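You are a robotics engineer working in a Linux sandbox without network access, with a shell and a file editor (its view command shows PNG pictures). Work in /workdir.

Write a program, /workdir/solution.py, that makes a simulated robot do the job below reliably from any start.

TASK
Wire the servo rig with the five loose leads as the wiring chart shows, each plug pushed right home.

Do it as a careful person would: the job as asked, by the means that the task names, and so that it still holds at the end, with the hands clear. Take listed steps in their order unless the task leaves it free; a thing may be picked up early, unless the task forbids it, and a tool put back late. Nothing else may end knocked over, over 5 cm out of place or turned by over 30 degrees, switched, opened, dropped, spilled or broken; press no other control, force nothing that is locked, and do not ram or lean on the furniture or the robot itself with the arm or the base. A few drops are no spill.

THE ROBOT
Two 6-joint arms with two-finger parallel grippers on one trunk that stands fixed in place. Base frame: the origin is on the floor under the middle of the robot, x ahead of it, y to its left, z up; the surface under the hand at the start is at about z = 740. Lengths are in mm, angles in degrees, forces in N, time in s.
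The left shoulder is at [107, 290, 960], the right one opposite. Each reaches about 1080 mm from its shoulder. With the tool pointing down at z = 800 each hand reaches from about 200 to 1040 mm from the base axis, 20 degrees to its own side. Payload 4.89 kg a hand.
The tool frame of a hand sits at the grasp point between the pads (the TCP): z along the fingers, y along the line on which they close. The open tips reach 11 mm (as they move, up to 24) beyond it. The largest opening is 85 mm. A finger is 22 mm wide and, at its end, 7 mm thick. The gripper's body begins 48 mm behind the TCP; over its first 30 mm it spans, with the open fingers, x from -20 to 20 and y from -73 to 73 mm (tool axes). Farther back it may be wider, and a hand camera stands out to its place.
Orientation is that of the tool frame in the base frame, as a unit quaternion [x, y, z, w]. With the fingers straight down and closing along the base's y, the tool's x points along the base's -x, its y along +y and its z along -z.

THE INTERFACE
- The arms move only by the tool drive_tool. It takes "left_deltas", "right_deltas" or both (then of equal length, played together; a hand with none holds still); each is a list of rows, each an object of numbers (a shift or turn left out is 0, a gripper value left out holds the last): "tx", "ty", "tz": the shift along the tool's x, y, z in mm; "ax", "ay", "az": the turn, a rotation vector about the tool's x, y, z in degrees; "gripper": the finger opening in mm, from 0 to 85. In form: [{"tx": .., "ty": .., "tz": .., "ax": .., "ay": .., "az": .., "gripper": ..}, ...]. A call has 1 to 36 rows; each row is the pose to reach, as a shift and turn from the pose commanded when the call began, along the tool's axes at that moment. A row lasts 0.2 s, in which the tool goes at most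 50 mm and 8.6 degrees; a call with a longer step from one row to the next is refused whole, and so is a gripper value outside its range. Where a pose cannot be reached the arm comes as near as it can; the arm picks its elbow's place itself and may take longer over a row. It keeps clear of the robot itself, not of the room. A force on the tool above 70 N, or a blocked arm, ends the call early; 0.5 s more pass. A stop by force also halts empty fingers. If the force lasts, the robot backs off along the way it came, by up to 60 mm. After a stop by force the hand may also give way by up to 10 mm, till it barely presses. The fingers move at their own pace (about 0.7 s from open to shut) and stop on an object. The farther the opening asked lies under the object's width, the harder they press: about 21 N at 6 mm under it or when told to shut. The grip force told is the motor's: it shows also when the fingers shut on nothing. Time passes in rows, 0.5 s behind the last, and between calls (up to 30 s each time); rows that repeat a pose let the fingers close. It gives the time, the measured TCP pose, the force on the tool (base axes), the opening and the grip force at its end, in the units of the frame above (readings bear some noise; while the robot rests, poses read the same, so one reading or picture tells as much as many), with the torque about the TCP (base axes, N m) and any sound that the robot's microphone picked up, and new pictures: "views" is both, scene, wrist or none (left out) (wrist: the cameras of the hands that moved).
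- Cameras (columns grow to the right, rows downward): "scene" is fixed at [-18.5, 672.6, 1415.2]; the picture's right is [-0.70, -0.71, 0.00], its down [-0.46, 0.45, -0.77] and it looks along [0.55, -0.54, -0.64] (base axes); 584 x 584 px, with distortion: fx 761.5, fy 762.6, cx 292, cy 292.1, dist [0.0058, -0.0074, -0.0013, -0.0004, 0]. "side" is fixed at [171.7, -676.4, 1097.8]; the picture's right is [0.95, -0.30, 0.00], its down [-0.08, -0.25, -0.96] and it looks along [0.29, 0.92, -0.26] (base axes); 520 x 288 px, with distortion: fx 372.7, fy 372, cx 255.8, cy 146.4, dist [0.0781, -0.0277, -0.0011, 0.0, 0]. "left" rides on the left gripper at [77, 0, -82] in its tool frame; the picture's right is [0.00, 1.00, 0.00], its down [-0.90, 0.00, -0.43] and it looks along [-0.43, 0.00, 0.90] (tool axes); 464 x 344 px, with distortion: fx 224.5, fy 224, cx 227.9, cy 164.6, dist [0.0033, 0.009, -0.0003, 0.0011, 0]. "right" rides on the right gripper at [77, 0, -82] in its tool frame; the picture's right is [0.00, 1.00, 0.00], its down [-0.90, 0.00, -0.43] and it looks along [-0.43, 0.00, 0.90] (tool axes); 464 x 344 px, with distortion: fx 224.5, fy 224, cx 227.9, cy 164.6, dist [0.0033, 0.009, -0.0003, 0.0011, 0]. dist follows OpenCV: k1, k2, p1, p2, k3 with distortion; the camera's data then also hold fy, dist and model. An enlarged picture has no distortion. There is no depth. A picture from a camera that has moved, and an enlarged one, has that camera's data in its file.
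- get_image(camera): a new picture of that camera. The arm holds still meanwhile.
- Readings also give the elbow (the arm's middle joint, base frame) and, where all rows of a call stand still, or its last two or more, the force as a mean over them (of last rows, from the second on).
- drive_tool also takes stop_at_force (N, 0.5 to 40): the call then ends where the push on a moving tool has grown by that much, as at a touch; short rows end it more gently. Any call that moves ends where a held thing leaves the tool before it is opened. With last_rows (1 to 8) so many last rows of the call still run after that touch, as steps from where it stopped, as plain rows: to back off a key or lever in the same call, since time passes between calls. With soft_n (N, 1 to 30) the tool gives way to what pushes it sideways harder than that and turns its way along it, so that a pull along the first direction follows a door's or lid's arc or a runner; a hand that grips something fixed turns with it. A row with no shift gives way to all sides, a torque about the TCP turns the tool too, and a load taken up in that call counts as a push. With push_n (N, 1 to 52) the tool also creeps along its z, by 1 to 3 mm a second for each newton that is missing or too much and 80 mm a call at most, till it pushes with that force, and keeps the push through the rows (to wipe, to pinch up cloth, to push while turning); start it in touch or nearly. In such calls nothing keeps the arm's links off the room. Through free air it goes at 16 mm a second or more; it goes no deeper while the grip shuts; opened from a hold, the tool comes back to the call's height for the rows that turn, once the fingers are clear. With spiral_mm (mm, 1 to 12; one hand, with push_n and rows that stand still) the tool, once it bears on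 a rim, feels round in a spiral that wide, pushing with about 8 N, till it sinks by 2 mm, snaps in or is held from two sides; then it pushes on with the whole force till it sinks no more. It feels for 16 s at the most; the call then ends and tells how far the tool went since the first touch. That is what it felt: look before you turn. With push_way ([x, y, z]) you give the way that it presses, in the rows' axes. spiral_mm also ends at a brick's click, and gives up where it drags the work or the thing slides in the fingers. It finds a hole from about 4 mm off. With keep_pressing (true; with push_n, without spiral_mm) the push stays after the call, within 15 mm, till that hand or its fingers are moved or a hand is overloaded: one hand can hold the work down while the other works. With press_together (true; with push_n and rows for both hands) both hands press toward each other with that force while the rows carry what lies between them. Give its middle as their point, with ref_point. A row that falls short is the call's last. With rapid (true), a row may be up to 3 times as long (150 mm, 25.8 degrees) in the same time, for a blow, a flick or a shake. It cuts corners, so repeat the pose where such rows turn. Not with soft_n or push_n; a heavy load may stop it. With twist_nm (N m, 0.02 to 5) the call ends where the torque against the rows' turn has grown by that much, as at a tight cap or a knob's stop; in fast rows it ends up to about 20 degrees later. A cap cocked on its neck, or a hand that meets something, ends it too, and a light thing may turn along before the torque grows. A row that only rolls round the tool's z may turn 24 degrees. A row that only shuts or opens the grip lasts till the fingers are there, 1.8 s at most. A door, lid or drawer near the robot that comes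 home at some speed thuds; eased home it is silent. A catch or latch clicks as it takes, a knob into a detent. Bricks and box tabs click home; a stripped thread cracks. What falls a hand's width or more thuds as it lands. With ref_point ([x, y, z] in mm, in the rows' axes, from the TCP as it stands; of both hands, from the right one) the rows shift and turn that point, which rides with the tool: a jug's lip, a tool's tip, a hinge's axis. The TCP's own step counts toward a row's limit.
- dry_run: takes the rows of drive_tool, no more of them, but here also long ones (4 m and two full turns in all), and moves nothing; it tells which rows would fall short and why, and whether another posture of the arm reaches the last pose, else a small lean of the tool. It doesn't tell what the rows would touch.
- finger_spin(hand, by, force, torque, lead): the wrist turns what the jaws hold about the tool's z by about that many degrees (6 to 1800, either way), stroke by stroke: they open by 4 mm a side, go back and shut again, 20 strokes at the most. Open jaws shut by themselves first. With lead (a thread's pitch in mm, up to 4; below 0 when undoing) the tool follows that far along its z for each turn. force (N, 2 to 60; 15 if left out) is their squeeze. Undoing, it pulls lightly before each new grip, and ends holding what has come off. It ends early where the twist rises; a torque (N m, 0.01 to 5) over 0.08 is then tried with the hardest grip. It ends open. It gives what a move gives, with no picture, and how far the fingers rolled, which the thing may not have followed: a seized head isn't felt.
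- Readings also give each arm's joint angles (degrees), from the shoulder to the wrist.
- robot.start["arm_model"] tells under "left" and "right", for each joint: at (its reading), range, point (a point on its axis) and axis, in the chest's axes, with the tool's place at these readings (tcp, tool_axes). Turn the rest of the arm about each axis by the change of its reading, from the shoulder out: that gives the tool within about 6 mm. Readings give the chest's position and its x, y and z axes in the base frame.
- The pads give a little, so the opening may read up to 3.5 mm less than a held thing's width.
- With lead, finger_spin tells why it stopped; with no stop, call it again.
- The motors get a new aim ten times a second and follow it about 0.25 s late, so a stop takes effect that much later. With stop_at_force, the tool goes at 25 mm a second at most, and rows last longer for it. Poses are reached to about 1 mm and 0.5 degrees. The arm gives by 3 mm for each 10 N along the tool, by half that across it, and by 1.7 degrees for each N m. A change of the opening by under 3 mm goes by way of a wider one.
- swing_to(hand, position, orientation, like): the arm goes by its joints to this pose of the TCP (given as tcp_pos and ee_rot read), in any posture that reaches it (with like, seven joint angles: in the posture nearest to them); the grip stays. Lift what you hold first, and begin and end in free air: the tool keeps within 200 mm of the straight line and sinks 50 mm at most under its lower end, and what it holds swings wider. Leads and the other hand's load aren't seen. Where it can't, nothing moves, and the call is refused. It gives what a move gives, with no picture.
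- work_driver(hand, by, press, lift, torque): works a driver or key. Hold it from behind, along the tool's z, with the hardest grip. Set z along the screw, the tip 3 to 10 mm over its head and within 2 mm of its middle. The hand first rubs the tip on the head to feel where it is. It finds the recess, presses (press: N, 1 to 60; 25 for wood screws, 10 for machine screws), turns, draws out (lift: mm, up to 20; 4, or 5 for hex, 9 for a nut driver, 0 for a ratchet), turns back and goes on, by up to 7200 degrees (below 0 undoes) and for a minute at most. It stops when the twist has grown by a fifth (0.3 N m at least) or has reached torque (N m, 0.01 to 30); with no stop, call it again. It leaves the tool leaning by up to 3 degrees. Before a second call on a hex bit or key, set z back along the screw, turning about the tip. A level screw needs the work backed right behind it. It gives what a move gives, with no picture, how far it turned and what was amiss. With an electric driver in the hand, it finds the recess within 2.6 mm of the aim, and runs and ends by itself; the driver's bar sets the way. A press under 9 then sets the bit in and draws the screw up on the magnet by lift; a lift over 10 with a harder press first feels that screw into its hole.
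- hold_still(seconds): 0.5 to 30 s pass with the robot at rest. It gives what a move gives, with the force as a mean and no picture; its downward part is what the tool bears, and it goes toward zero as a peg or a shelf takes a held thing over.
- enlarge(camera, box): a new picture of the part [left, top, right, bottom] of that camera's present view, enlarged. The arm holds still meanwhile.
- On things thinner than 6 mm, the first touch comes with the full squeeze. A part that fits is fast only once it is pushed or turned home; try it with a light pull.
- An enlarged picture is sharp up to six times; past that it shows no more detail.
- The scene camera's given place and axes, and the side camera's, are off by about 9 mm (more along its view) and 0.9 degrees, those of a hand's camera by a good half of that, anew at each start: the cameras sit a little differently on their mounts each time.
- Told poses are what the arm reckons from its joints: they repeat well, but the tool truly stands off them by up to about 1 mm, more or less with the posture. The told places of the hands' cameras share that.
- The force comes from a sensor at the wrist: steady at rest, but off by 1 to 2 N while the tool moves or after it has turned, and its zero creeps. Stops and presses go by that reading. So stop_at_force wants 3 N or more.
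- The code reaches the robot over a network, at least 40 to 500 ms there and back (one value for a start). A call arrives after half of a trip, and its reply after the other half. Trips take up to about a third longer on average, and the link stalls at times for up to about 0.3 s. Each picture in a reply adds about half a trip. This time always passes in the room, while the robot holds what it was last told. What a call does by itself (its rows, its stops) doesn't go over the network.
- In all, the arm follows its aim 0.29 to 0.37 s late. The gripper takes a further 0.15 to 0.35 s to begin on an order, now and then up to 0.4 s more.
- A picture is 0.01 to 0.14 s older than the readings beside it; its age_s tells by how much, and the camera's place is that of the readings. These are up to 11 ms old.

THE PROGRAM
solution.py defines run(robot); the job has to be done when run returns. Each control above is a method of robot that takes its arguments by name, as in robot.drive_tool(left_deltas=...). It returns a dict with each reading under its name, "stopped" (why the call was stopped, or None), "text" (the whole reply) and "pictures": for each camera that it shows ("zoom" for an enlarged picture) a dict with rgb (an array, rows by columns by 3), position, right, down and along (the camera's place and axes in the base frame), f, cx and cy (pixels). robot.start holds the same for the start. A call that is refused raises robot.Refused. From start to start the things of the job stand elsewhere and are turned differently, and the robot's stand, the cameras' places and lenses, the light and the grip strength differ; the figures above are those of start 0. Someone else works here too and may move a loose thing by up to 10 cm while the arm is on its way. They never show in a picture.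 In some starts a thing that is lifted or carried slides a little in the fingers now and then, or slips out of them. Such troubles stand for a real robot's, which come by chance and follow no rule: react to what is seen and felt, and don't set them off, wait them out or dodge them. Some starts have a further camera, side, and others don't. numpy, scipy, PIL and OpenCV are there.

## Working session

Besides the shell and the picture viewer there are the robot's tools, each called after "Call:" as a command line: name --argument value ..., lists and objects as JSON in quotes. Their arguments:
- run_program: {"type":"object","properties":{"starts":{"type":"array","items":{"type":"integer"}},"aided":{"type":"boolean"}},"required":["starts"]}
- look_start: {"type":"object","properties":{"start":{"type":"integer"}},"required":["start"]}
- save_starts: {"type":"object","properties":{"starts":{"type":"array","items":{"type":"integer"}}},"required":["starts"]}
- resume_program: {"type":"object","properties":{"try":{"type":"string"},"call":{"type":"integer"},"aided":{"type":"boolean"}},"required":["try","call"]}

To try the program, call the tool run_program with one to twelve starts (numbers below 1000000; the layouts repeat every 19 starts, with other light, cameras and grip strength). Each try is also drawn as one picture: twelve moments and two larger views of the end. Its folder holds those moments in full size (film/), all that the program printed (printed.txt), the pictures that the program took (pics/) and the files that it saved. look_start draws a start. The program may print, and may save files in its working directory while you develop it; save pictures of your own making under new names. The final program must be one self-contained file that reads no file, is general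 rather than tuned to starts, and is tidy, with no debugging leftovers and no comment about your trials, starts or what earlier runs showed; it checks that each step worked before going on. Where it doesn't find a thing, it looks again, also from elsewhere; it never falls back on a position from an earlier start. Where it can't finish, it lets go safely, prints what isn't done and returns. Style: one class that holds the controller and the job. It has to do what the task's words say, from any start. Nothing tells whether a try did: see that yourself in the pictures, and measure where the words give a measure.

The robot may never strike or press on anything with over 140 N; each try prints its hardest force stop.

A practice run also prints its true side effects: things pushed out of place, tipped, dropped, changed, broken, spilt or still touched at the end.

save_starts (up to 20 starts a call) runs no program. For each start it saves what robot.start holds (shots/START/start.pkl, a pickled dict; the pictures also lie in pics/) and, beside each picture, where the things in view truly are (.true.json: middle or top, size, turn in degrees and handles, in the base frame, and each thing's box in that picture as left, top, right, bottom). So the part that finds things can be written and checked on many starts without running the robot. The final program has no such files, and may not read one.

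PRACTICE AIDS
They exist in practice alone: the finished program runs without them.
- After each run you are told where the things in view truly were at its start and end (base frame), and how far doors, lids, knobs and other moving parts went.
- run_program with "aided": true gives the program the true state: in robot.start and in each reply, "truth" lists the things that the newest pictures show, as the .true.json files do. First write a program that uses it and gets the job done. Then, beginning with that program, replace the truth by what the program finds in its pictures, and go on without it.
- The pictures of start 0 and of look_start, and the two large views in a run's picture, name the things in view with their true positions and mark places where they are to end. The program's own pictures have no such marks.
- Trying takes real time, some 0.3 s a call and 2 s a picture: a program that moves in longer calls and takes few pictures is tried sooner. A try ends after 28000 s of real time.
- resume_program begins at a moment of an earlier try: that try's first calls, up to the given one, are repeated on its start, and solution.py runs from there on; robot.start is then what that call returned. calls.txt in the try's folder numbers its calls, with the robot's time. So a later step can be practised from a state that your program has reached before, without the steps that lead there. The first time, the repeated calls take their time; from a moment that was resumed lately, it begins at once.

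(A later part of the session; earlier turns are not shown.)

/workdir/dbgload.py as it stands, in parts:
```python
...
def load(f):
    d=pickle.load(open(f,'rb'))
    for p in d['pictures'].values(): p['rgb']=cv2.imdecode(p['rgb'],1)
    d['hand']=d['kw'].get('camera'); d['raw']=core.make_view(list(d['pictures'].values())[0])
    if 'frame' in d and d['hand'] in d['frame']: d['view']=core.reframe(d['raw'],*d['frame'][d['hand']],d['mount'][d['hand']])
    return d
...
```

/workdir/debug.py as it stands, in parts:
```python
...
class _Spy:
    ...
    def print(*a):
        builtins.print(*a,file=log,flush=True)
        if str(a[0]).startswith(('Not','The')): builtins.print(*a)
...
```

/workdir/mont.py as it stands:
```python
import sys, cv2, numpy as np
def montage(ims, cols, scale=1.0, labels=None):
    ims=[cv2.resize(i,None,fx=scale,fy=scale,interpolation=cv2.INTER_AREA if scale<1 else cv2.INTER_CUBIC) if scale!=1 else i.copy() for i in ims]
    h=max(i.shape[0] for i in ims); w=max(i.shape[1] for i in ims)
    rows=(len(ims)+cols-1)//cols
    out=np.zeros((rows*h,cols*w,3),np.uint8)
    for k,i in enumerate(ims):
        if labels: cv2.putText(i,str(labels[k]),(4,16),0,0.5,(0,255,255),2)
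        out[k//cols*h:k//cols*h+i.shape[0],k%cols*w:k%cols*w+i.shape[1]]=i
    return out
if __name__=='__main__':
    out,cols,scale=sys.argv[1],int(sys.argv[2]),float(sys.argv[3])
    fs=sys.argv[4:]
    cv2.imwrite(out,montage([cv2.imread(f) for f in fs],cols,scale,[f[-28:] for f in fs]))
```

View /workdir/v/a.png

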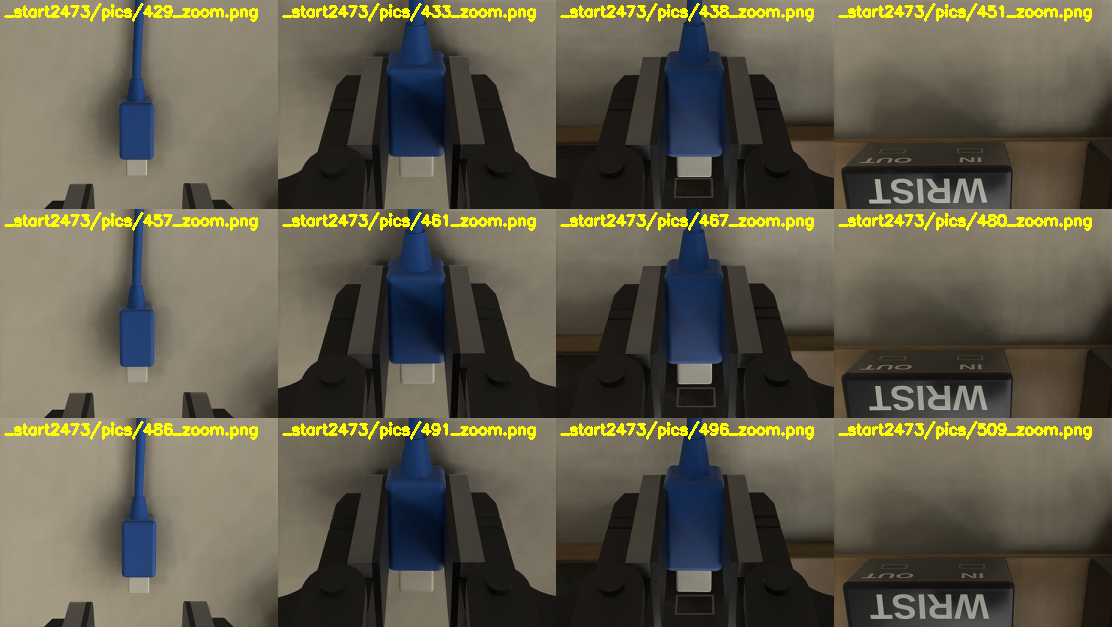

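```bash
cd /workdir; cat mk.sh final.sh; cat debug.py; cat src/50_ctl.py; sed -i 's/MOST_STEPS = 24/MOST_STEPS = 17/' debug.py mk.sh; ./mk.sh; grep -n "MOST_STEPS" solution.py
```

```text
#!/bin/bash
cd /workdir; cat src/*.py > core.py; cat core.py debug.py > solution.py; python3 -c "import core"
#!/bin/bash
cd /workdir; ./mk.sh
grep -v '#D$' core.py > solution.py
printf '\n\ndef run(robot):\n    RigWiring(robot).run()\n' >> solution.py
python3 -c "import solution"; awk 'length>100{print FILENAME": "FNR}' solution.py; wc -l solution.py


import pickle as _pk
class _Spy:
    def __init__(s,robot):
        s.r=robot; s.start=robot.start; s.Refused=robot.Refused; s.n=0; s.tag=''; s.job=None
    def __getattr__(s,name):
        f=getattr(s.r,name)
        def call(**kw):
            r=f(**kw); s.n+=1
            if r.get('stopped') and name!='dry_run':
                import sys
                fr=sys._getframe(1); names=[]
                while fr is not None and len(names)<5: names.append(fr.f_code.co_name); fr=fr.f_back
                print('STOPPED',s.n,'<'.join(names[1:]),str(r['stopped'])[:110])
            if r.get('pictures'):
                import sys
                fr=sys._getframe(1); names=[]
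                while fr is not None and len(names)<4: names.append(fr.f_code.co_name); fr=fr.f_back
                who=[n for n in names if n not in('look','snapshot','<listcomp>')][0]
                d=dict(r); d['kw']=kw; d['pictures']={k:{**p,'rgb':cv2.imencode('.png',p['rgb'])[1]} for k,p in r['pictures'].items()}
                if s.job is not None:
                    d['frame']=s.job.frame; d['mount']=s.job.mount; d['seated']=dict(s.job.seated)
                    d['reading']={k:v for k,v in s.job.reading.items() if k not in('pictures','truth')}
                _pk.dump(d,open('p%03d_%s.pkl'%(s.n,who.replace('survey_from','survey')),'wb'))
            return r
        return call


MOST_STEPS=24
def run(robot):
    global print
    import builtins
    log=open('log.txt','w')
    def print(*a):
        builtins.print(*a,file=log,flush=True)
        if str(a[0]).startswith(('Not','The')): builtins.print(*a)
    np.set_printoptions(suppress=True,precision=1)
    spy=_Spy(robot); j=RigWiring(spy); spy.job=j
    j.run()


class RigWiring:
    """The arms' controller and the wiring job."""

    def __init__(self, robot):
        self.robot = robot
        self.reading = dict(robot.start)
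        self.aim = {hand: self.base_pose(hand) for hand in SIDES}
        self.frame = {hand: BASE_FRAME for hand in SIDES}
        self.mount = {hand: np.zeros(6) for hand in SIDES}
        self.heard = ""
        self.hand = "left"
        self.leads = []
        self.seated = {}
        self.sitting_out = set()
        self.tries = collections.Counter()
        self.misses = collections.Counter()
        self.missed_pulls = []

    # ------------------------------------------------------------ arms

    def base_pose(self, hand):
        return (np.array(self.reading[hand + "_tcp_pos"], float),
                Rotation.from_quat(self.reading[hand + "_ee_rot"]).as_matrix())

    def pose(self, hand):
        """The tool's measured pose in the hand's working frame."""
        (origin, axes), (place, tool) = self.frame[hand], self.base_pose(hand)
        return (place - origin) @ axes, axes.T @ tool

    def force(self, hand):  #D
        return np.array(self.reading[hand + "_contact_force"]) @ self.frame[hand][1]  #D
    def reach(self, hand, place):
        """How far a place on the table is from those that are too near the robot for the hand."""
        origin, axes = self.frame[hand]
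        place = (origin + axes[:, :2] @ place[:2] - self.reading["chest position"])[:2]
        pivot = self.robot.start["arm_model"][hand]["point"][0][:2]
        return min(np.linalg.norm(place - pivot) - NEAREST_TO_PIVOT, place[0] - NEAREST_AHEAD)

    def note(self, reply):
        self.reading.update(reply)
        self.heard += "".join(line for line in reply["text"].splitlines() if "heard" in line)
        return reply

    def rows_to(self, hand, place, axes, step):
        """Rows that lead straight from the commanded pose to a pose of the working frame."""
        origin, frame = self.frame[hand]
        start, tool = self.aim[hand]
        shift = (origin + frame @ place - start) @ tool
        rotation = Rotation.from_matrix(tool.T @ frame @ axes).as_rotvec(degrees=True)
        count = int(max(1, np.ceil(np.linalg.norm(shift) / step),
                        np.ceil(np.linalg.norm(rotation) / 8.0)))
        return [np.r_[shift, rotation] * (k + 1) / count for k in range(count)]

    def play(self, hand, rows, grip=None, **options):
        """Run rows of shift and turn, and keep track of the commanded pose."""
        fingers = {} if grip is None else {"gripper": grip}
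        deltas = [dict(zip(("tx", "ty", "tz", "ax", "ay", "az"), map(float, row)), **fingers)
                  for row in rows]
        reply = self.note(self.robot.drive_tool(**{hand + "_deltas": deltas}, **options))
        start, tool = self.aim[hand]
        self.aim[hand] = (start + tool @ rows[-1][:3],
                          tool @ Rotation.from_rotvec(rows[-1][3:], degrees=True).as_matrix())
        if reply["stopped"]:
            self.aim[hand] = self.base_pose(hand)
        return not reply["stopped"]

    def move(self, hand, place, axes=None, grip=None, step=45.0, rest=0, **options):
        """Go straight through free air; tells whether the tool got there."""
        place = np.array(place, float)
        axes = self.pose(hand)[1] if axes is None else axes
        while True:
            rows = self.rows_to(hand, place, axes, step)
            rows += rows[-1:] * rest
            if not self.play(hand, rows[:36], grip, **options):
                return False
            if len(rows) <= 36:
                break
        (aimed, aimed_axes), (actual, actual_axes) = self.aim[hand], self.base_pose(hand)
        twist = Rotation.from_matrix(aimed_axes.T @ actual_axes).as_rotvec()
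        arrived = np.linalg.norm(actual - aimed) < 4 and np.linalg.norm(twist) < 0.04
        trust = 0.25 if arrived else 1.0
        self.aim[hand] = (aimed + trust * (actual - aimed),
                          aimed_axes @ Rotation.from_rotvec(trust * twist).as_matrix())
        return arrived

    def grip(self, hand, opening):
        self.play(hand, [np.zeros(6)], opening)
        return self.reading[hand + "_width"]

    # ------------------------------------------------------------ cameras

    def snapshot(self, hand, box=None):
        """A view of the hand's camera, as told, in the base frame."""
        if box is None:
            return make_view(self.note(self.robot.get_image(camera=hand))["pictures"][hand])
        reply = self.robot.enlarge(camera=hand, box=[int(edge) for edge in box])
        return make_view(self.note(reply)["pictures"]["zoom"])

    def look(self, hand, box=None):
        """A view in the rig's frame, with the camera's mounting error taken out."""
        return reframe(self.snapshot(hand, box), *self.frame[hand], self.mount[hand])

    def point_camera(self, hand, target, axes, distance):
        place = target - axes @ (distance * CAMERA_AXIS + CAMERA_PLACE)
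        return self.move(hand, place, axes, grip=85, rest=1)

    # ------------------------------------------------------------ finding the rig

    def park(self, hand):
        self.move(hand, (-170, 550 * SIDES[hand], 300), tool_axes())

    def use(self, hand):
        """Bring a hand into play and put the other one out of its way."""
        if self.hand != hand:
            self.park(self.hand)
            self.hand = hand

    def find_rig(self):
        """Find the rig and calibrate both hands on it, from further places if need be."""
        views = [make_view(self.robot.start["pictures"][hand]) for hand in SIDES]
        for x, y, z in ((480, 280, 1120), (400, 200, 1180), (560, 380, 1150), (330, 330, 1100)) * 2:
            rough_pose = locate_rig(views)
            if rough_pose is not None:
                self.frame = {hand: rig_frame(rough_pose) for hand in SIDES}
                if self.calibrate("right", rough_pose) and self.calibrate("left", rough_pose):
                    return True
                self.park(self.hand)
                self.frame, views = {hand: BASE_FRAME for hand in SIDES}, []
            for hand, side in SIDES.items():
                self.move(hand, (x, side * y, z), tool_axes(), grip=85)
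            views += [self.snapshot(hand) for hand in SIDES]
        return False

    def calibrate(self, hand, rough_pose):
        """Fit the rig's pose and the camera's mounting to views of the sockets."""
        middle, outer, inner = {"left": (110, 285, 160), "right": (-205, -270, -10)}[hand]
        outlooks = [(middle, 0, 25, 0, 230), (outer, 0, 12, 0, 210), (middle, 0, 15, 50, 250),
                    (middle, 0, 15, -50, 250), (inner, 0, 38, 0, 250), (middle, 30, 25, 0, 230),
                    (middle, -30, 25, 0, 230), (outer, 0, 32, 0, 250)]
        state, sightings = np.r_[rough_pose, np.zeros(6)], []

        def sight(view, reach):
            return view, find_mouths(reframe(view, *rig_frame(state[:4]), state[4:]), reach)

        self.use(hand)
        for along, yaw, tilt, spin, distance in outlooks:
            self.frame[hand] = rig_frame(state[:4])
            self.point_camera(hand, np.array([0, along, SOCKET_HEIGHT]),
                              tool_axes(yaw, tilt, spin), distance)
            settled = sum(len(mouths) > 1 for _, mouths in sightings) >= 3
            sightings.append(sight(self.snapshot(hand, (122, 85, 334, 244)), 7 if settled else 16))
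            state, _ = adjust(sightings, state, rough_pose)
        sightings = [sight(view, 2.5) for view, _ in sightings]
        state, misses = adjust(sightings, state, rough_pose)
        self.frame[hand], self.mount[hand] = rig_frame(state[:4]), state[4:]
        return sum(len(mouths) > 1 for _, mouths in sightings) >= 5 and np.median(misses) < 0.5
85:MOST_STEPS = 45
1408:        for _ in range(MOST_STEPS):
1465:MOST_STEPS=24
```

```bash
cd /workdir; sed -i 's/^MOST_STEPS=24/MOST_STEPS=17/' debug.py; ./mk.sh; grep -n "^MOST_STEPS" solution.py; python3 - <<'E'
import cv2
a=[cv2.imread(f'/workdir/runs/030_start2473/pics/{n}_zoom.png') for n in (438,467,496,393)]
from mont import montage
cv2.imwrite('/workdir/v/a.png',montage([i[200:,130:330] for i in a],4,1.6))
print(a[0].shape)
E
```

```text
85:MOST_STEPS = 45
1465:MOST_STEPS=17
(348, 464, 3)
```

View /workdir/v/a.png

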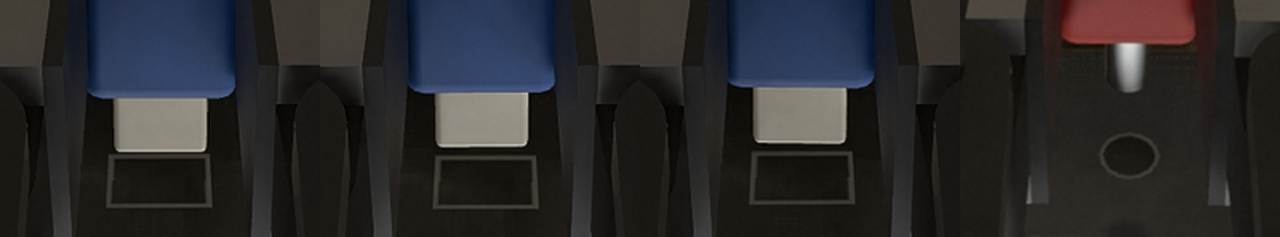

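Call:
run_program --starts '[2473]' --aided true

```text
start 2473: the program ran to its end; ended at 637 s after 374 calls; force stops 0; side effects: none; picture: runs/031_start2473/film.png
truly, at the start (base frame, mm): yellow lead middle [354.0, 120.0, 743.0]; yellow plug middle [468.0, 160.0, 747.0], turned -98.0 degrees; yellow plug middle [453.0, 51.0, 747.0], turned -98.0 degrees; red lead middle [433.0, 308.0, 743.0]; red plug middle [533.0, 307.0, 747.0], turned -110.0 degrees; red plug middle [509.0, 242.0, 747.0], turned -110.0 degrees; blue lead middle [413.0, -70.0, 743.0]; blue plug middle [481.0, 3.0, 747.0], turned -63.0 degrees; blue plug middle [512.0, -60.0, 747.0], turned -63.0 degrees; blue lead middle [295.0, -141.0, 743.0]; blue plug middle [384.0, -97.0, 747.0], turned -85.0 degrees; blue plug middle [391.0, -167.0, 747.0], turned -85.0 degrees; blue lead middle [361.0, -263.0, 743.0]; blue plug middle [461.0, -259.0, 747.0], turned -108.0 degrees; blue plug middle [439.0, -326.0, 747.0], turned -108.0 degrees; rig stop button middle [598.0, 335.0, 813.0], slid to -0.0 (shut 0.0, open 5.0)
truly, at the end (base frame, mm): yellow lead middle [449.0, 234.0, 753.0]; yellow plug middle [547.0, 335.0, 770.0], turned -90.0 degrees; yellow plug middle [546.0, 130.0, 769.0], turned -90.0 degrees; red lead middle [460.0, 161.0, 755.0]; red plug middle [547.0, 235.0, 770.0], turned -90.0 degrees; red plug middle [547.0, 85.0, 770.0], turned -90.0 degrees; blue lead middle [456.0, -13.0, 755.0]; blue plug middle [546.0, 40.0, 770.0], turned -90.0 degrees; blue plug middle [546.0, -66.0, 770.0], turned -90.0 degrees; blue lead middle [454.0, -145.0, 755.0]; blue plug middle [546.0, -104.0, 770.0], turned -90.0 degrees; blue plug middle [546.0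, -186.0, 769.0], turned -90.0 degrees; blue lead middle [455.0, -265.0, 756.0]; blue plug middle [546.0, -224.0, 770.0], turned -90.0 degrees; blue plug middle [546.0, -306.0, 770.0], turned -90.0 degrees; rig stop button middle [598.0, 335.0, 813.0], slid to -0.0 (shut 0.0, open 5.0)
truly, parts that move: rig stop button slides from 0 (shut) to 5 (open) mm: -0 at the start, -0 to -0 on the way, -0 at the end
The rig is wired as the chart shows.
```

```bash
cd /workdir; cat runs/031_start2473/log.txt | cut -c1-150
```

```text
  ranked [(12.5, 'CONTROLLER POWER>'), (14.6, 'CONTROLLER POWER>'), (15.7, 'CONTROLLER POWER>')]
48 CONTROLLER POWER > [-50. 243. -20.] grip 3 3.0 28 room 23.4 snag 0.0 
  hover [-0.5 -0.5  0.  -0.8  0. ] 1.0
  down [ 0.4  0.1 -0.2] [ 0.2 -0.   0. ]
  width 16.0
  lay down at [-195.  268.    7.  -12.    0.]
  ranked [(10.1, 'BATTERY POWER'), (10.3, 'ELBOW OUT'), (10.7, 'WRIST IN')]
88 BATTERY POWER  [-106.  318.  -27.] grip 3 3.0 28 room 29.7 snag 0.0 
  hover [-0.4 -0.2  0.  -0.8  0. ] 1.0
  down [ 0.6  0.1 -0.4] [ 0.1 -0.2 -0.2]
  width 16.0
  slide 1.0 [ 0.8 -1.3 -1.3]
  push -5.0 [-6.6  0.4 -0.1] [-3.4 -0.6 -0.8] 
  push 6.5 [0.3 0.3 0. ] [-19.4   1.1   3.2] heard: snap
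  check BATTERY POWER 0.5
  ranked [(9.8, 'STOP'), (10.5, 'ELBOW IN>'), (10.5, 'ELBOW OUT')]
128 STOP  [-92. 161.  -7.] grip 3 3.0 28 room 30.3 snag 0.0 
  hover [-0.2 -0.   0.  -0.3  0. ] 1.0
  down [0.1 0.  0.2] [ 0.1 -0.2  0. ]
  width 16.0
  slide 0.4 [ 0.3 -0.1 -0.3]
  push -5.0 [-6.2  0.3  0. ] [-4.5  1.1  0.4] 
  push 6.5 [0.3 0.2 0.2] [-20.1   2.    4.5] heard: snap
  check STOP 0.7
  ranked [(8.2, 'CONTROLLER STOP'), (8.9, 'ELBOW IN>'), (10.1, 'ELBOW OUT')]
168 CONTROLLER STOP  [-107.   63.  -58.] grip 3 3.0 28 room 33.8 snag 0.0 
  hover [-0.3  0.1  0.  -0.5  0. ] 1.0
  down [ 0.1 -0.5  0.2] [-0.2  0.   0.3]
  width 16.0
  high
  slide 0.1 [ 1.6 -0.7 -2.5]
  push -5.0 [-6.4  0.3 -0.6] [-2.   2.1 -0.9] 
  push 6.5 [ 0.5  0.2 -0.3] [-18.2   3.8   2. ] heard: snap
  check CONTROLLER STOP 0.4
  ranked [(11.5, 'CONTROLLER POWER'), (12.3, 'ELBOW IN'), (12.5, 'ELBOW IN>')]
210 CONTROLLER POWER  [-169.  202.  -83.] grip 3 5.5 28 room 31.4 snag 3.8 
  hover [-0.6 -1.7  0.  -0.   0. ] 0.97
  down [ 0.1 -0.5 -0.2] [ 0.1 -0.  -0.1]
  width 16.0
STOPPED 129 move<carry<bring_to_socket<plug_in stopped in row 11 (left hand): the held thing left the tool; the commanded pose is now the measured one
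  not carried stopped in row 11 (left hand): the held thing left the tool; the commanded pose is now the measured one 0.0
  lay down at [-170.   75.    7.  -45.    0.]
  ranked [(16.3, 'CONTROLLER STOP>'), (17.1, 'CONTROLLER STOP>'), (18.1, 'ELBOW OUT')]
240 CONTROLLER STOP > [-13. 130.   0.] grip 3 3.0 28 room 5.0 snag 0.0 
  hover [-0.7  0.2  0.   0.   0. ] 1.0
  down [ 0.4  0.4 -0. ] [-0.2  0.   0.1]
  width 16.0
  lay down at [-195.  271.    7.  -19.    0.]
  high
STOPPED 146 move<lay_down<lay_aside<take_step stopped in row 5 (left hand): the force on the tool changed by as much as was asked; the commanded pose 
  check CONTROLLER STOP inf
  ranked [(7.7, 'CONTROLLER POWER'), (7.8, 'ELBOW IN>'), (8.7, 'ELBOW IN')]
281 CONTROLLER POWER  [-52. 124. -24.] grip 3 3.0 28 room 21.8 snag 0.0 
  hover [-0.7 -0.2  0.  -1.1  0. ] 1.0
  down [ 0.2 -0.1 -0.1] [-0.3  0.1  0. ]
  width 16.0
  slide 0.4 [ 0.4 -0.1 -1.1]
  push -5.0 [-6.2  0.2  0.3] [-2.9  2.  -2.8] 
  push 6.5 [0.8 0.2 0.4] [-18.6   2.9   1.4] heard: snap
  check CONTROLLER POWER 0.4
  ranked [(7.2, 'ELBOW IN>'), (7.5, 'CONTROLLER STOP'), (7.6, 'ELBOW OUT')]
317 ELBOW IN > [-167. -167.    5.] grip 3 3.0 28 room 20.5 snag 0.0 
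  hover [-0.8  0.4  0.   0.5  0. ] 1.0
  down [ 0.1  0.1 -0.5] [ 0.  -0.6  0.8]
  width 16.0
  lay down at [-220. -161.    7.  -19.    0.]
  ranked [(8.1, 'CONTROLLER STOP'), (8.1, 'ELBOW OUT'), (8.4, 'SHOULDER IN')]
350 CONTROLLER STOP  [-189.  265.  -47.] grip 3 3.0 28 room 30.5 snag 0.0 
  hover [ 0.9 -1.6  0.  -0.4  0. ] 1.0
  down [-0.   0.5 -0.4] [ 0.4 -0.2  0.2]
  width 16.0
  slide -0.4 [ 1.5 -0.9 -1.8]
  push -5.0 [-5.9  0.6 -0.8] [-2.1 -0.1 -3.1] 
  push 6.5 [ 0.3  0.3 -0.3] [-18.1   2.6   2.6] heard: snap
  check CONTROLLER STOP 0.8
  ranked [(7.4, 'ELBOW IN'), (7.4, 'ELBOW OUT'), (7.7, 'SHOULDER IN')]
390 ELBOW IN  [-218. -161.  -18.] grip 3 3.0 28 room 29.1 snag 0.0 
  hover [-1.   0.1  0.   0.   0. ] 1.0
  down [ 0.4 -0.1  0.2] [-0.1 -0.   0. ]
  width 16.0
  slide 0.1 [ 0.  -0.6 -0.2]
  push -3.0 [-5.3  0.  -0.6] [-6.9 -0.1  0.1] 
  push 6.5 [ 0.4  0.  -0.1] [-19.9  -3.1   2.8] heard: snap
  check ELBOW IN 1.1
  ranked [(4.2, 'SHOULDER OUT'), (7.2, 'WRIST IN'), (8.9, 'ELBOW OUT')]
431 SHOULDER OUT  [-163.  -78.   67.] grip 3 3.0 28 room 7.3 snag 0.0 
  hover [ 0.8 -0.9  0.   0.2  0. ] 1.0
  down [-0.   0.1  0.1] [-0.4  0.1  0. ]
  width 16.0
  slide -0.4 [-0.2  2.7 -0.7]
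  push -3.0 [-5.3 -0.3 -0.3] [-7.5  3.2  1.5] 
  push 6.5 [ 0.4 -0.1  0. ] [-20.3   3.4   2.5] heard: snap
  check SHOULDER OUT 0.9
  ranked [(2.2, 'ELBOW OUT'), (2.2, 'SHOULDER IN'), (3.3, 'WRIST IN')]
466 ELBOW OUT  [ -99. -258.  -18.] grip 3 3.0 28 room 29.9 snag 0.0 
  hover [ 0.4 -1.1  0.  -0.6  0. ] 1.0
  down [0.5 0.  0.6] [-0.2  0.2  0.4]
  width 16.0
  slide 0.2 [ 0.5 -1.   0.7]
  push -3.0 [-5.1 -0.2  0. ] [-6.9 -1.3  2.7] 
  push 6.5 [ 0.4 -0.1 -0.2] [-20.4  -0.9   5.1] heard: snap
  check ELBOW OUT 1.0
  ranked [(1.2, 'WRIST IN'), (2.2, 'SHOULDER IN'), (4.9, 'CONTROLLER BUS')]
501 WRIST IN  [-116. -328.  -49.] grip 3 3.0 28 room 31.8 snag 0.0 
  hover [ 0.6 -1.2  0.  -0.6  0. ] 1.0
  down [-0.3  0.8 -0.3] [ 0.2 -0.4 -0.9]
  width 16.0
  slide 0.0 [-0.4 -2.6  0.2]
  push -3.0 [-5.3  0.   0. ] [-6.4 -2.7  1.8] 
  push 6.5 [0.4 0.1 0. ] [-20.1  -3.    5. ] heard: snap
  check WRIST IN 1.1
  ranked [(1.2, 'SHOULDER IN'), (4.4, 'CONTROLLER BUS')]
536 SHOULDER IN  [-47. -59.  26.] grip 3 3.0 28 room 12.9 snag 0.0 
  hover [ 0.6 -0.5  0.   0.2  0. ] 1.0
  down [ 0.1  0.1 -0.2] [-0.   0.5  0.3]
  width 16.0
  slide 0.3 [-0.   1.3  0.2]
  push -3.0 [-5.4 -0.5  0. ] [-6.2  1.3  0.8] 
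  push 6.5 [ 0.5 -0.1  0.2] [-19.5   1.2   3.3] heard: snap
  check SHOULDER IN 0.9
survey: blue margin 23 [27, 25, 18]
  ranked [(0.0, 'CONTROLLER BUS')]
569 CONTROLLER BUS  [-78.   4.  23.] grip 3 3.0 28 room 31.3 snag 0.0 
  hover [-0.1 -1.   0.   0.   0. ] 1.0
  down [0.6 0.3 0.5] [0.  0.  0.4]
  width 16.0
  slide -0.7 [0.8 1.1 0.1]
  push -3.0 [-4.8  0.  -0.2] [-7.2 -0.3  1.4] 
  push 6.5 [0.7 0.3 0.1] [-20.6  -2.7   7.2] heard: snap
  check CONTROLLER BUS 0.8
  check STOP 0.5
  check CONTROLLER STOP 0.7
  check BATTERY POWER 0.3
  check CONTROLLER POWER 0.4
  check CONTROLLER BUS 0.8
  check SHOULDER IN 0.7
  check SHOULDER OUT 0.8
  check ELBOW IN 0.9
  check ELBOW OUT 0.9
  check WRIST IN 0.9
The rig is wired as the chart shows.
```

```bash
cd /workdir; sed -n 1,400p runs/030_start2473/calls.txt | awk '{printf "%s:%s%s ", $1,$2,substr($4,1,1)}'; echo; for n in 047 157 176 297 433 438 467 496 525; do cat runs/030_start2473/pics/${n}_zoom.json; echo; done
```

```text
1:2.6d 2:4.7d 3:4.8e 4:6.1d 5:6.2e 6:8.6d 7:8.7e 8:12.2d 9:12.3e 10:14.7d 11:14.8e 12:16.9d 13:17.0e 14:19.6d 15:19.7e 16:21.5d 17:21.6e 18:24.1d 19:27.1d 20:27.2e 21:29.2d 22:29.3e 23:31.6d 24:31.7e 25:35.3d 26:35.4e 27:37.7d 28:37.8e 29:39.8d 30:39.9e 31:42.4d 32:42.5e 33:44.4d 34:44.5e 35:47.5d 36:47.6e 37:47.8e 38:64.7d 39:64.8e 40:67.8d 41:68.8d 42:70.9d 43:72.2d 44:73.2d 45:74.3d 46:76.6d 47:77.9d 48:79.6d 49:80.8d 50:82.6d 51:84.9d 52:85.0e 53:85.1e 54:101.2d 55:104.1d 56:104.2e 57:107.2d 58:108.2d 59:110.3d 60:111.8d 61:111.9e 62:113.2d 63:114.3d 64:115.5d 65:117.1d 66:118.2d 67:118.2e 68:120.5d 69:122.1d 70:123.2d 71:124.9d 72:126.4d 73:127.4d 74:127.5e 75:130.5d 76:130.6e 77:130.7e 78:144.9d 79:144.9e 80:148.0d 81:149.1d 82:151.2d 83:152.4d 84:152.5e 85:153.8d 86:156.2d 87:158.0d 88:161.5d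 89:162.6d 90:162.7e 91:164.3d 92:165.2d 93:167.5d 94:169.4d 95:171.9d 96:173.1d 97:174.4d 98:175.8d 99:178.9d 100:179.0e 101:179.2e 102:194.9d 103:195.0e 104:198.0d 105:199.1d 106:201.2d 107:202.6d 108:202.7e 109:204.2d 110:205.2d 111:207.1d 112:208.6d 113:208.7e 114:210.9d 115:212.8d 116:213.9d 117:216.4d 118:217.3d 119:218.4d 120:220.2d 121:221.5d 122:223.3d 123:224.7d 124:226.3d 125:228.2d 126:228.3e 127:231.5d 128:231.6e 129:231.7e 130:249.1d 131:251.5d 132:251.6e 133:254.6d 134:255.7d 135:257.8d 136:259.2d 137:260.3d 138:261.3d 139:263.0d 140:264.3d 141:265.9d 142:267.6d 143:269.2d 144:272.1d 145:272.2e 146:272.3e 147:286.5d 148:289.4d 149:289.5e 150:292.5d 151:293.6d 152:295.6d 153:296.9d 154:298.0d 155:299.1d 156:300.3d 157:301.6d 158:303.3d 159:304.4d 160:306.1d 161:308.5d 162:308.6e 163:308.8e 164:323.2d 165:323.3e 166:326.3d 167:327.4d 168:329.4d 169:330.9d 170:331.0e 171:332.4d 172:333.4d 173:335.3d 174:336.8d 175:336.9e 176:339.1d 177:341.0d 178:342.1d 179:344.7d 180:345.6d 181:346.7d 182:348.5d 183:349.8d 184:351.6d 185:352.9d 186:354.5d 187:356.4d 188:356.7e 189:359.9d 190:360.0e 191:360.1e 192:373.2d 193:373.3e 194:376.3d 195:377.4d 196:379.4d 197:380.7d 198:380.8e 199:382.2d 200:383.3d 201:385.6d 202:387.0d 203:388.1d 204:388.2e 205:390.4d 206:392.1d 207:393.2d 208:395.2d 209:396.7d 210:397.8d 211:397.9e 212:400.6d 213:400.7e 214:400.9e 215:411.9d 216:412.0e 217:415.1d 218:416.2d 219:418.3d 220:419.6d 221:419.6e 222:421.0d 223:422.1d 224:424.6d 225:426.0d 226:426.1e 227:428.3d 228:430.0d 229:431.1d 230:432.8d 231:434.3d 232:435.4d 233:435.4e 234:438.2d 235:438.3e 236:438.4e 237:449.8d 238:452.8d 239:452.9e 240:456.0d 241:457.1d 242:459.1d 243:460.4d 244:460.5e 245:461.8d 246:462.9d 247:465.1d 248:466.6d 249:466.7e 250:468.9d 251:470.6d 252:471.7d 253:473.6d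 254:475.1d 255:476.1d 256:476.2e 257:479.4d 258:479.5e 259:479.7e 260:490.2d 261:490.3e 262:493.3d 263:495.4d 264:496.9d 265:497.9d 266:499.0d 267:500.5d 268:501.8d 269:503.3d 270:504.8d 271:506.3d 272:508.6d 273:508.7e 274:508.8e 275:517.3d 276:517.4e 277:520.4d 278:522.5d 279:523.8d 280:523.9e 281:525.3d 282:526.4d 283:528.8d 284:530.3d 285:531.4d 286:531.5e 287:533.8d 288:535.5d 289:536.5d 290:538.1d 291:539.6d 292:540.6d 293:540.7e 294:543.5d 295:543.6e 296:543.8e 297:552.4d 298:555.9d 299:556.0e 300:559.0d 301:560.0d 302:562.1d 303:563.4d 304:563.5e 305:564.9d 306:565.9d 307:567.4d 308:568.9d 309:569.0e 310:571.1d 311:572.8d 312:573.8d 313:576.1d 314:577.6d 315:578.7d 316:578.8e 317:581.4d 318:581.5e 319:581.6e 320:589.0d 321:589.1e 322:592.1d 323:594.2d 324:595.5d 325:595.6e 326:597.0d 327:598.1d 328:599.3d 329:600.8d 330:600.9e 331:603.1d 332:604.8d 333:605.8d 334:607.5d 335:609.0d 336:610.1d 337:610.2e 338:612.9d 339:613.0e 340:613.1e 341:621.9d 342:624.2d 343:624.3e 344:627.3d 345:629.4d 346:630.8d 347:630.9e 348:632.3d 349:633.4d 350:635.5d 351:637.0d 352:637.1e 353:639.3d 354:641.0d 355:642.1d 356:644.2d 357:645.6d 358:646.7d 359:646.8e 360:649.8d 361:649.9e 362:650.1e 363:659.5d 364:659.6e 365:662.6d 366:664.7d 367:666.1d 368:666.2e 369:667.6d 370:668.7d 371:671.7d 372:673.2d 373:673.3e 374:675.5d 375:677.2d 376:678.3d 377:680.0d 378:681.5d 379:682.6d 380:682.6e 381:685.4d 382:685.5e 383:685.6e 384:694.0d 385:696.3d 386:696.4e 387:699.5d 388:701.5d 389:702.8d 390:702.9e 391:704.3d 392:705.4d 393:707.5d 394:709.0d 395:709.1e 396:711.3d 397:713.2d 398:714.3d 399:716.8d 400:717.7d 
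{"position": [433.5, 269.5, 918.1], "right": [0.3299, 0.944, 0.002], "down": [0.8507, -0.2982, 0.4329], "along": [0.4092, -0.1412, -0.9015], "f": 649.9, "cx": 231.9, "cy": 230.7, "age_s": 0.03}
{"position": [406.7, 275.4, 917.5], "right": [-0.1113, 0.9938, 0.0031], "down": [0.8965, 0.099, 0.4318], "along": [0.4288, 0.0508, -0.902], "f": 649.9, "cx": 231.9, "cy": 230.7, "age_s": 0.043}
{"position": [312.5, -171.3, 919.0], "right": [-0.0783, 0.9969, -0.0016], "down": [0.9003, 0.0715, 0.4294], "along": [0.4281, 0.0322, -0.9032], "f": 649.9, "cx": 231.9, "cy": 230.7, "age_s": 0.036}
{"position": [329.8, 202.5, 920.7], "right": [0.3171, 0.9484, -0.0006], "down": [0.8567, -0.2862, 0.4292], "along": [0.4068, -0.1366, -0.9033], "f": 649.9, "cx": 231.9, "cy": 230.7, "age_s": 0.022}
{"position": [407.8, -307.5, 848.5], "right": [0.7497, 0.6617, -0.0006], "down": [0.5977, -0.6768, 0.4297], "along": [0.2839, -0.3226, -0.9029], "f": 709.3, "cx": 231.7, "cy": 14.3, "age_s": 0.025}
{"position": [444.4, -306.4, 871.1], "right": [-0.0037, 1.0, 0.001], "down": [0.9006, 0.0029, 0.4346], "along": [0.4346, 0.0025, -0.9006], "f": 709.3, "cx": 231.7, "cy": 14.3, "age_s": 0.02}
{"position": [444.7, -306.2, 871.7], "right": [-0.0006, 1.0, -0.0047], "down": [0.9025, 0.0026, 0.4308], "along": [0.4308, -0.004, -0.9024], "f": 709.3, "cx": 231.7, "cy": 14.3, "age_s": 0.045}
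{"position": [445.5, -306.1, 872.4], "right": [0.0011, 1.0, -0.0008], "down": [0.9035, -0.0007, 0.4286], "along": [0.4286, -0.0012, -0.9035], "f": 709.3, "cx": 231.7, "cy": 14.3, "age_s": 0.048}
{"position": [445.7, -305.7, 871.8], "right": [0.003, 1.0, 0.0042], "down": [0.903, -0.0046, 0.4295], "along": [0.4295, 0.0026, -0.903], "f": 709.3, "cx": 231.7, "cy": 14.3, "age_s": 0.015}
```

```bash
cd /workdir; cat > ins.py <<'E'
import sys,glob,json,numpy as np,os
for run in sys.argv[1:]:
    calls=[l.split() for l in open(run+'/calls.txt')]
    en=[int(c[0]) for c in calls if c[3] in('enlarge','get_image')]
    t={int(c[0]):float(c[1]) for c in calls}
    fs=sorted([f for f in glob.glob(run+'/pics/*.json') if 'true' not in f and not os.path.basename(f).startswith('000')],key=lambda f:int(os.path.basename(f).split('_')[0]))
    print(run,len(fs),len(en))
    for k,(f,c) in enumerate(zip(fs,en)):
        j=json.load(open(f))
        if j['cy']<60 and 860<j['position'][2]<880 and c<520:
            nxt=en[k+1]
            print(os.path.basename(f)[:4],c,j['position'],j['along'],nxt-c,[round(t[i+1]-t[i],1) for i in range(c,min(nxt,c+5))])
E
python3 ins.py runs/030_start2473 runs/031_start2473; ls runs/031_start2473 | head -30
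```

```text
runs/030_start2473 273 273
081_ 67 [446.0, -223.6, 871.9] [0.432, -0.0015, -0.9019] 7 [2.3, 1.6, 1.1, 1.7, 1.5]
109_ 90 [445.4, -306.7, 871.5] [0.4307, 0.0008, -0.9025] 10 [1.6, 0.9, 2.3, 1.9, 2.5]
135_ 113 [444.7, -305.8, 872.4] [0.4304, 0.0028, -0.9026] 13 [2.2, 1.9, 1.1, 2.5, 0.9]
204_ 175 [445.3, -305.7, 871.9] [0.4292, -0.0023, -0.9032] 13 [2.2, 1.9, 1.1, 2.6, 0.9]
236_ 204 [445.0, -185.5, 872.6] [0.4285, -0.0007, -0.9035] 7 [2.2, 1.7, 1.1, 2.0, 1.5]
260_ 226 [445.4, -103.6, 872.6] [0.4269, -0.0042, -0.9043] 7 [2.2, 1.7, 1.1, 1.7, 1.5]
284_ 249 [443.6, 334.7, 870.3] [0.4274, 0.0009, -0.9041] 7 [2.2, 1.7, 1.1, 1.9, 1.5]
324_ 286 [442.9, 130.4, 870.5] [0.429, -0.0009, -0.9034] 7 [2.3, 1.7, 1.0, 1.6, 1.5]
348_ 309 [444.7, -66.3, 872.6] [0.4299, 0.0023, -0.9029] 7 [2.1, 1.7, 1.0, 2.3, 1.5]
370_ 330 [445.2, 40.0, 871.8] [0.4324, -0.0028, -0.9017] 7 [2.2, 1.7, 1.0, 1.7, 1.5]
393_ 352 [444.3, 233.8, 870.2] [0.4278, 0.0042, -0.9039] 7 [2.2, 1.7, 1.1, 2.1, 1.4]
415_ 373 [444.1, 84.8, 870.7] [0.4275, -0.0007, -0.904] 7 [2.2, 1.7, 1.1, 1.7, 1.5]
438_ 395 [444.4, -306.4, 871.1] [0.4346, 0.0025, -0.9006] 13 [2.2, 1.9, 1.1, 2.5, 0.9]
467_ 423 [444.7, -306.2, 871.7] [0.4308, -0.004, -0.9024] 13 [2.3, 1.9, 1.1, 2.5, 0.9]
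496_ 451 [445.5, -306.1, 872.4] [0.4286, -0.0012, -0.9035] 13 [2.2, 1.7, 1.0, 2.4, 0.9]
525_ 479 [445.7, -305.7, 871.8] [0.4295, 0.0026, -0.903] 13 [2.3, 1.8, 1.2, 2.5, 1.1]
555_ 508 [444.7, -306.2, 872.7] [0.4301, 0.0023, -0.9028] 13 [2.2, 1.9, 1.1, 2.7, 0.9]
runs/031_start2473 108 108
079_ 65 [444.2, 235.3, 870.2] [0.4313, -0.0015, -0.9022] 7 [2.2, 1.7, 1.0, 1.7, 1.5]
104_ 87 [443.4, 334.2, 871.0] [0.4332, 0.0017, -0.9013] 7 [2.3, 1.7, 1.1, 1.7, 1.4]
131_ 110 [444.8, 129.1, 870.0] [0.4326, -0.0022, -0.9016] 7 [2.2, 1.6, 1.1, 1.7, 1.5]
193_ 165 [444.1, 84.3, 871.2] [0.4303, 0.0031, -0.9026] 7 [2.2, 1.6, 1.1, 1.7, 1.5]
238_ 206 [443.4, 129.5, 869.6] [0.4312, 0.0037, -0.9022] 7 [2.1, 1.7, 1.1, 1.7, 1.5]
264_ 230 [445.6, -185.6, 871.4] [0.4322, 0.001, -0.9017] 7 [2.1, 1.7, 1.1, 1.7, 1.5]
289_ 253 [446.1, -104.5, 871.3] [0.4292, 0.0003, -0.9032] 7 [2.2, 1.7, 1.1, 1.8, 1.5]
312_ 275 [445.9, -223.9, 871.8] [0.4302, 0.0002, -0.9028] 7 [2.2, 1.7, 1.1, 1.7, 1.5]
335_ 297 [444.2, -305.9, 870.9] [0.4348, -0.0021, -0.9005] 7 [2.1, 1.7, 1.1, 1.7, 1.5]
358_ 319 [445.4, -66.2, 871.4] [0.4279, 0.0001, -0.9039] 7 [2.3, 1.7, 1.0, 1.7, 1.5]
381_ 341 [444.8, 40.2, 871.1] [0.4327, 0.0024, -0.9015] 7 [2.2, 1.7, 1.1, 2.1, 1.6]
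calls.txt
film
film.png
log.txt
p003_calibrate.pkl
p005_calibrate.pkl
p007_calibrate.pkl
p009_calibrate.pkl
p011_calibrate.pkl
p013_calibrate.pkl
p015_calibrate.pkl
p017_calibrate.pkl
p020_calibrate.pkl
p022_calibrate.pkl
p024_calibrate.pkl
p026_calibrate.pkl
p028_calibrate.pkl
p030_calibrate.pkl
p032_calibrate.pkl
p034_calibrate.pkl
p036_survey.pkl
p037_survey.pkl
p039_hover.pkl
p052_survey.pkl
p053_survey.pkl
p055_hover.pkl
p059_seen_in_hand.pkl
p065_seen_in_hand.pkl
p072_check_socket.pkl
p074_survey.pkl
```

```bash
cd /workdir; python3 - <<'E'
import cv2
from mont import montage
fs=[f'runs/030_start2473/pics/{n}_zoom.png' for n in ('081','109','135','204','438')]+[f'runs/031_start2473/pics/{n}_zoom.png' for n in ('335','312')]+['runs/030_start2473/pics/236_zoom.png']
cv2.imwrite('v/a.png',montage([cv2.imread(f)[:,140:320] for f in fs],8,1.0,[f[5:8]+'/'+f[-12:-9] for f in fs]))
fs=[f'runs/030_start2473/pics/{n}_zoom.png' for n in ('074','101','129','199','433')]+[f'runs/031_start2473/pics/{n}_zoom.png' for n in ('329','306')]+['runs/030_start2473/pics/230_zoom.png']
import os
b=montage([cv2.imread(f)[:,140:320] for f in fs if os.path.exists(f)],8,1.0,[f[5:8]+'/'+f[-12:-9] for f in fs if os.path.exists(f)])
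import numpy as np
cv2.imwrite('v/a.png',np.clip(np.vstack([b,cv2.imread('v/a.png')])*1.4,0,255))
E
ls runs/031_start2473/pics | grep zoom.png | tr '\n' ' '; ls runs/030_start2473/film
```

```text
003_zoom.png 006_zoom.png 008_zoom.png 011_zoom.png 013_zoom.png 015_zoom.png 018_zoom.png 020_zoom.png 024_zoom.png 026_zoom.png 028_zoom.png 031_zoom.png 033_zoom.png 035_zoom.png 038_zoom.png 040_zoom.png 042_zoom.png 044_zoom.png 047_zoom.png 063_zoom.png 064_zoom.png 067_zoom.png 072_zoom.png 079_zoom.png 087_zoom.png 089_zoom.png 090_zoom.png 093_zoom.png 099_zoom.png 104_zoom.png 112_zoom.png 115_zoom.png 116_zoom.png 119_zoom.png 124_zoom.png 131_zoom.png 139_zoom.png 141_zoom.png 142_zoom.png 145_zoom.png 149_zoom.png 157_zoom.png 158_zoom.png 161_zoom.png 176_zoom.png 177_zoom.png 180_zoom.png 182_zoom.png 187_zoom.png 193_zoom.png 201_zoom.png 203_zoom.png 204_zoom.png 207_zoom.png 222_zoom.png 223_zoom.png 226_zoom.png 232_zoom.png 238_zoom.png 246_zoom.png 248_zoom.png 249_zoom.png 252_zoom.png 258_zoom.png 264_zoom.png 271_zoom.png 274_zoom.png 275_zoom.png 277_zoom.png 282_zoom.png 289_zoom.png 296_zoom.png 298_zoom.png 299_zoom.png 301_zoom.png 307_zoom.png 312_zoom.png 319_zoom.png 321_zoom.png 322_zoom.png 325_zoom.png 330_zoom.png 335_zoom.png 342_zoom.png 344_zoom.png 345_zoom.png 348_zoom.png 353_zoom.png 358_zoom.png 365_zoom.png 367_zoom.png 368_zoom.png 371_zoom.png 375_zoom.png 381_zoom.png 388_zoom.png 390_zoom.png 391_zoom.png 395_zoom.png 397_zoom.png 399_zoom.png 401_zoom.png 404_zoom.png 406_zoom.png 408_zoom.png 410_zoom.png 412_zoom.png 414_zoom.png 00_0s.png
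01_65s.png
02_113s.png
03_205s.png
04_302s.png
05_474s.png
06_660s.png
07_967s.png
08_1132s.png
09_1392s.png
10_1629s.png
11_1980s.png[ WARN:0@0.227] global loadsave.cpp:1063 imwrite_ Unsupported depth image for selected encoder is fallbacked to CV_8U.
```

View /workdir/v/a.png

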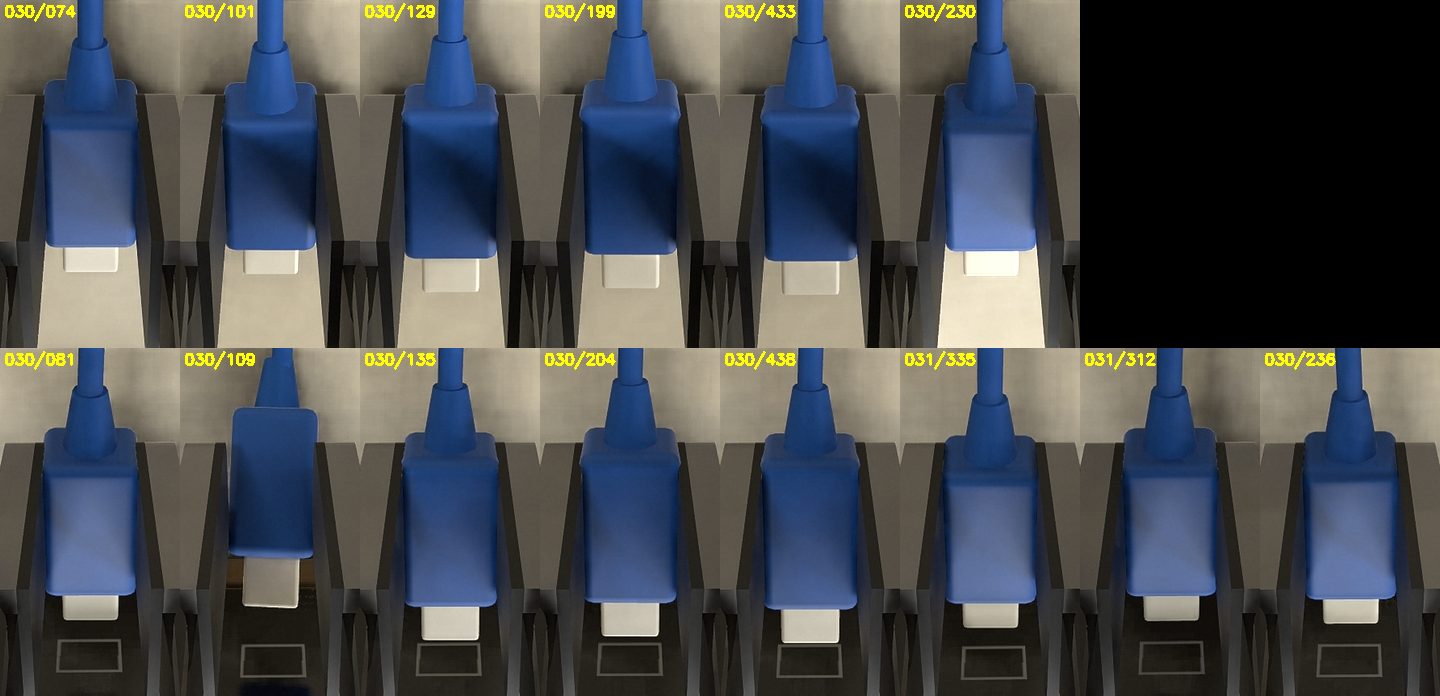

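```bash
cd /workdir; python3 - <<'E'
import cv2,numpy as np
for f in ('03_205s','08_1132s','11_1980s'):
    print(cv2.imread(f'runs/030_start2473/film/{f}.png').shape)
from mont import montage
fs=[f'runs/030_start2473/film/{n}.png' for n in ('03_205s','04_302s','08_1132s','11_1980s')]
cv2.imwrite('v/a.png',montage([cv2.imread(f) for f in fs],2,1.0))
fs=[f'runs/030_start2473/pics/{n}_zoom.png' for n in ('096','121','124','191','194','1232','1234','1258')]
cv2.imwrite('v/b.png',montage([np.clip(cv2.imread(f)*1.3,0,255).astype(np.uint8) for f in fs],4,0.8,[f[-13:-9] for f in fs]))
E
```

```text
(400, 640, 3)
(400, 640, 3)
(400, 640, 3)
```

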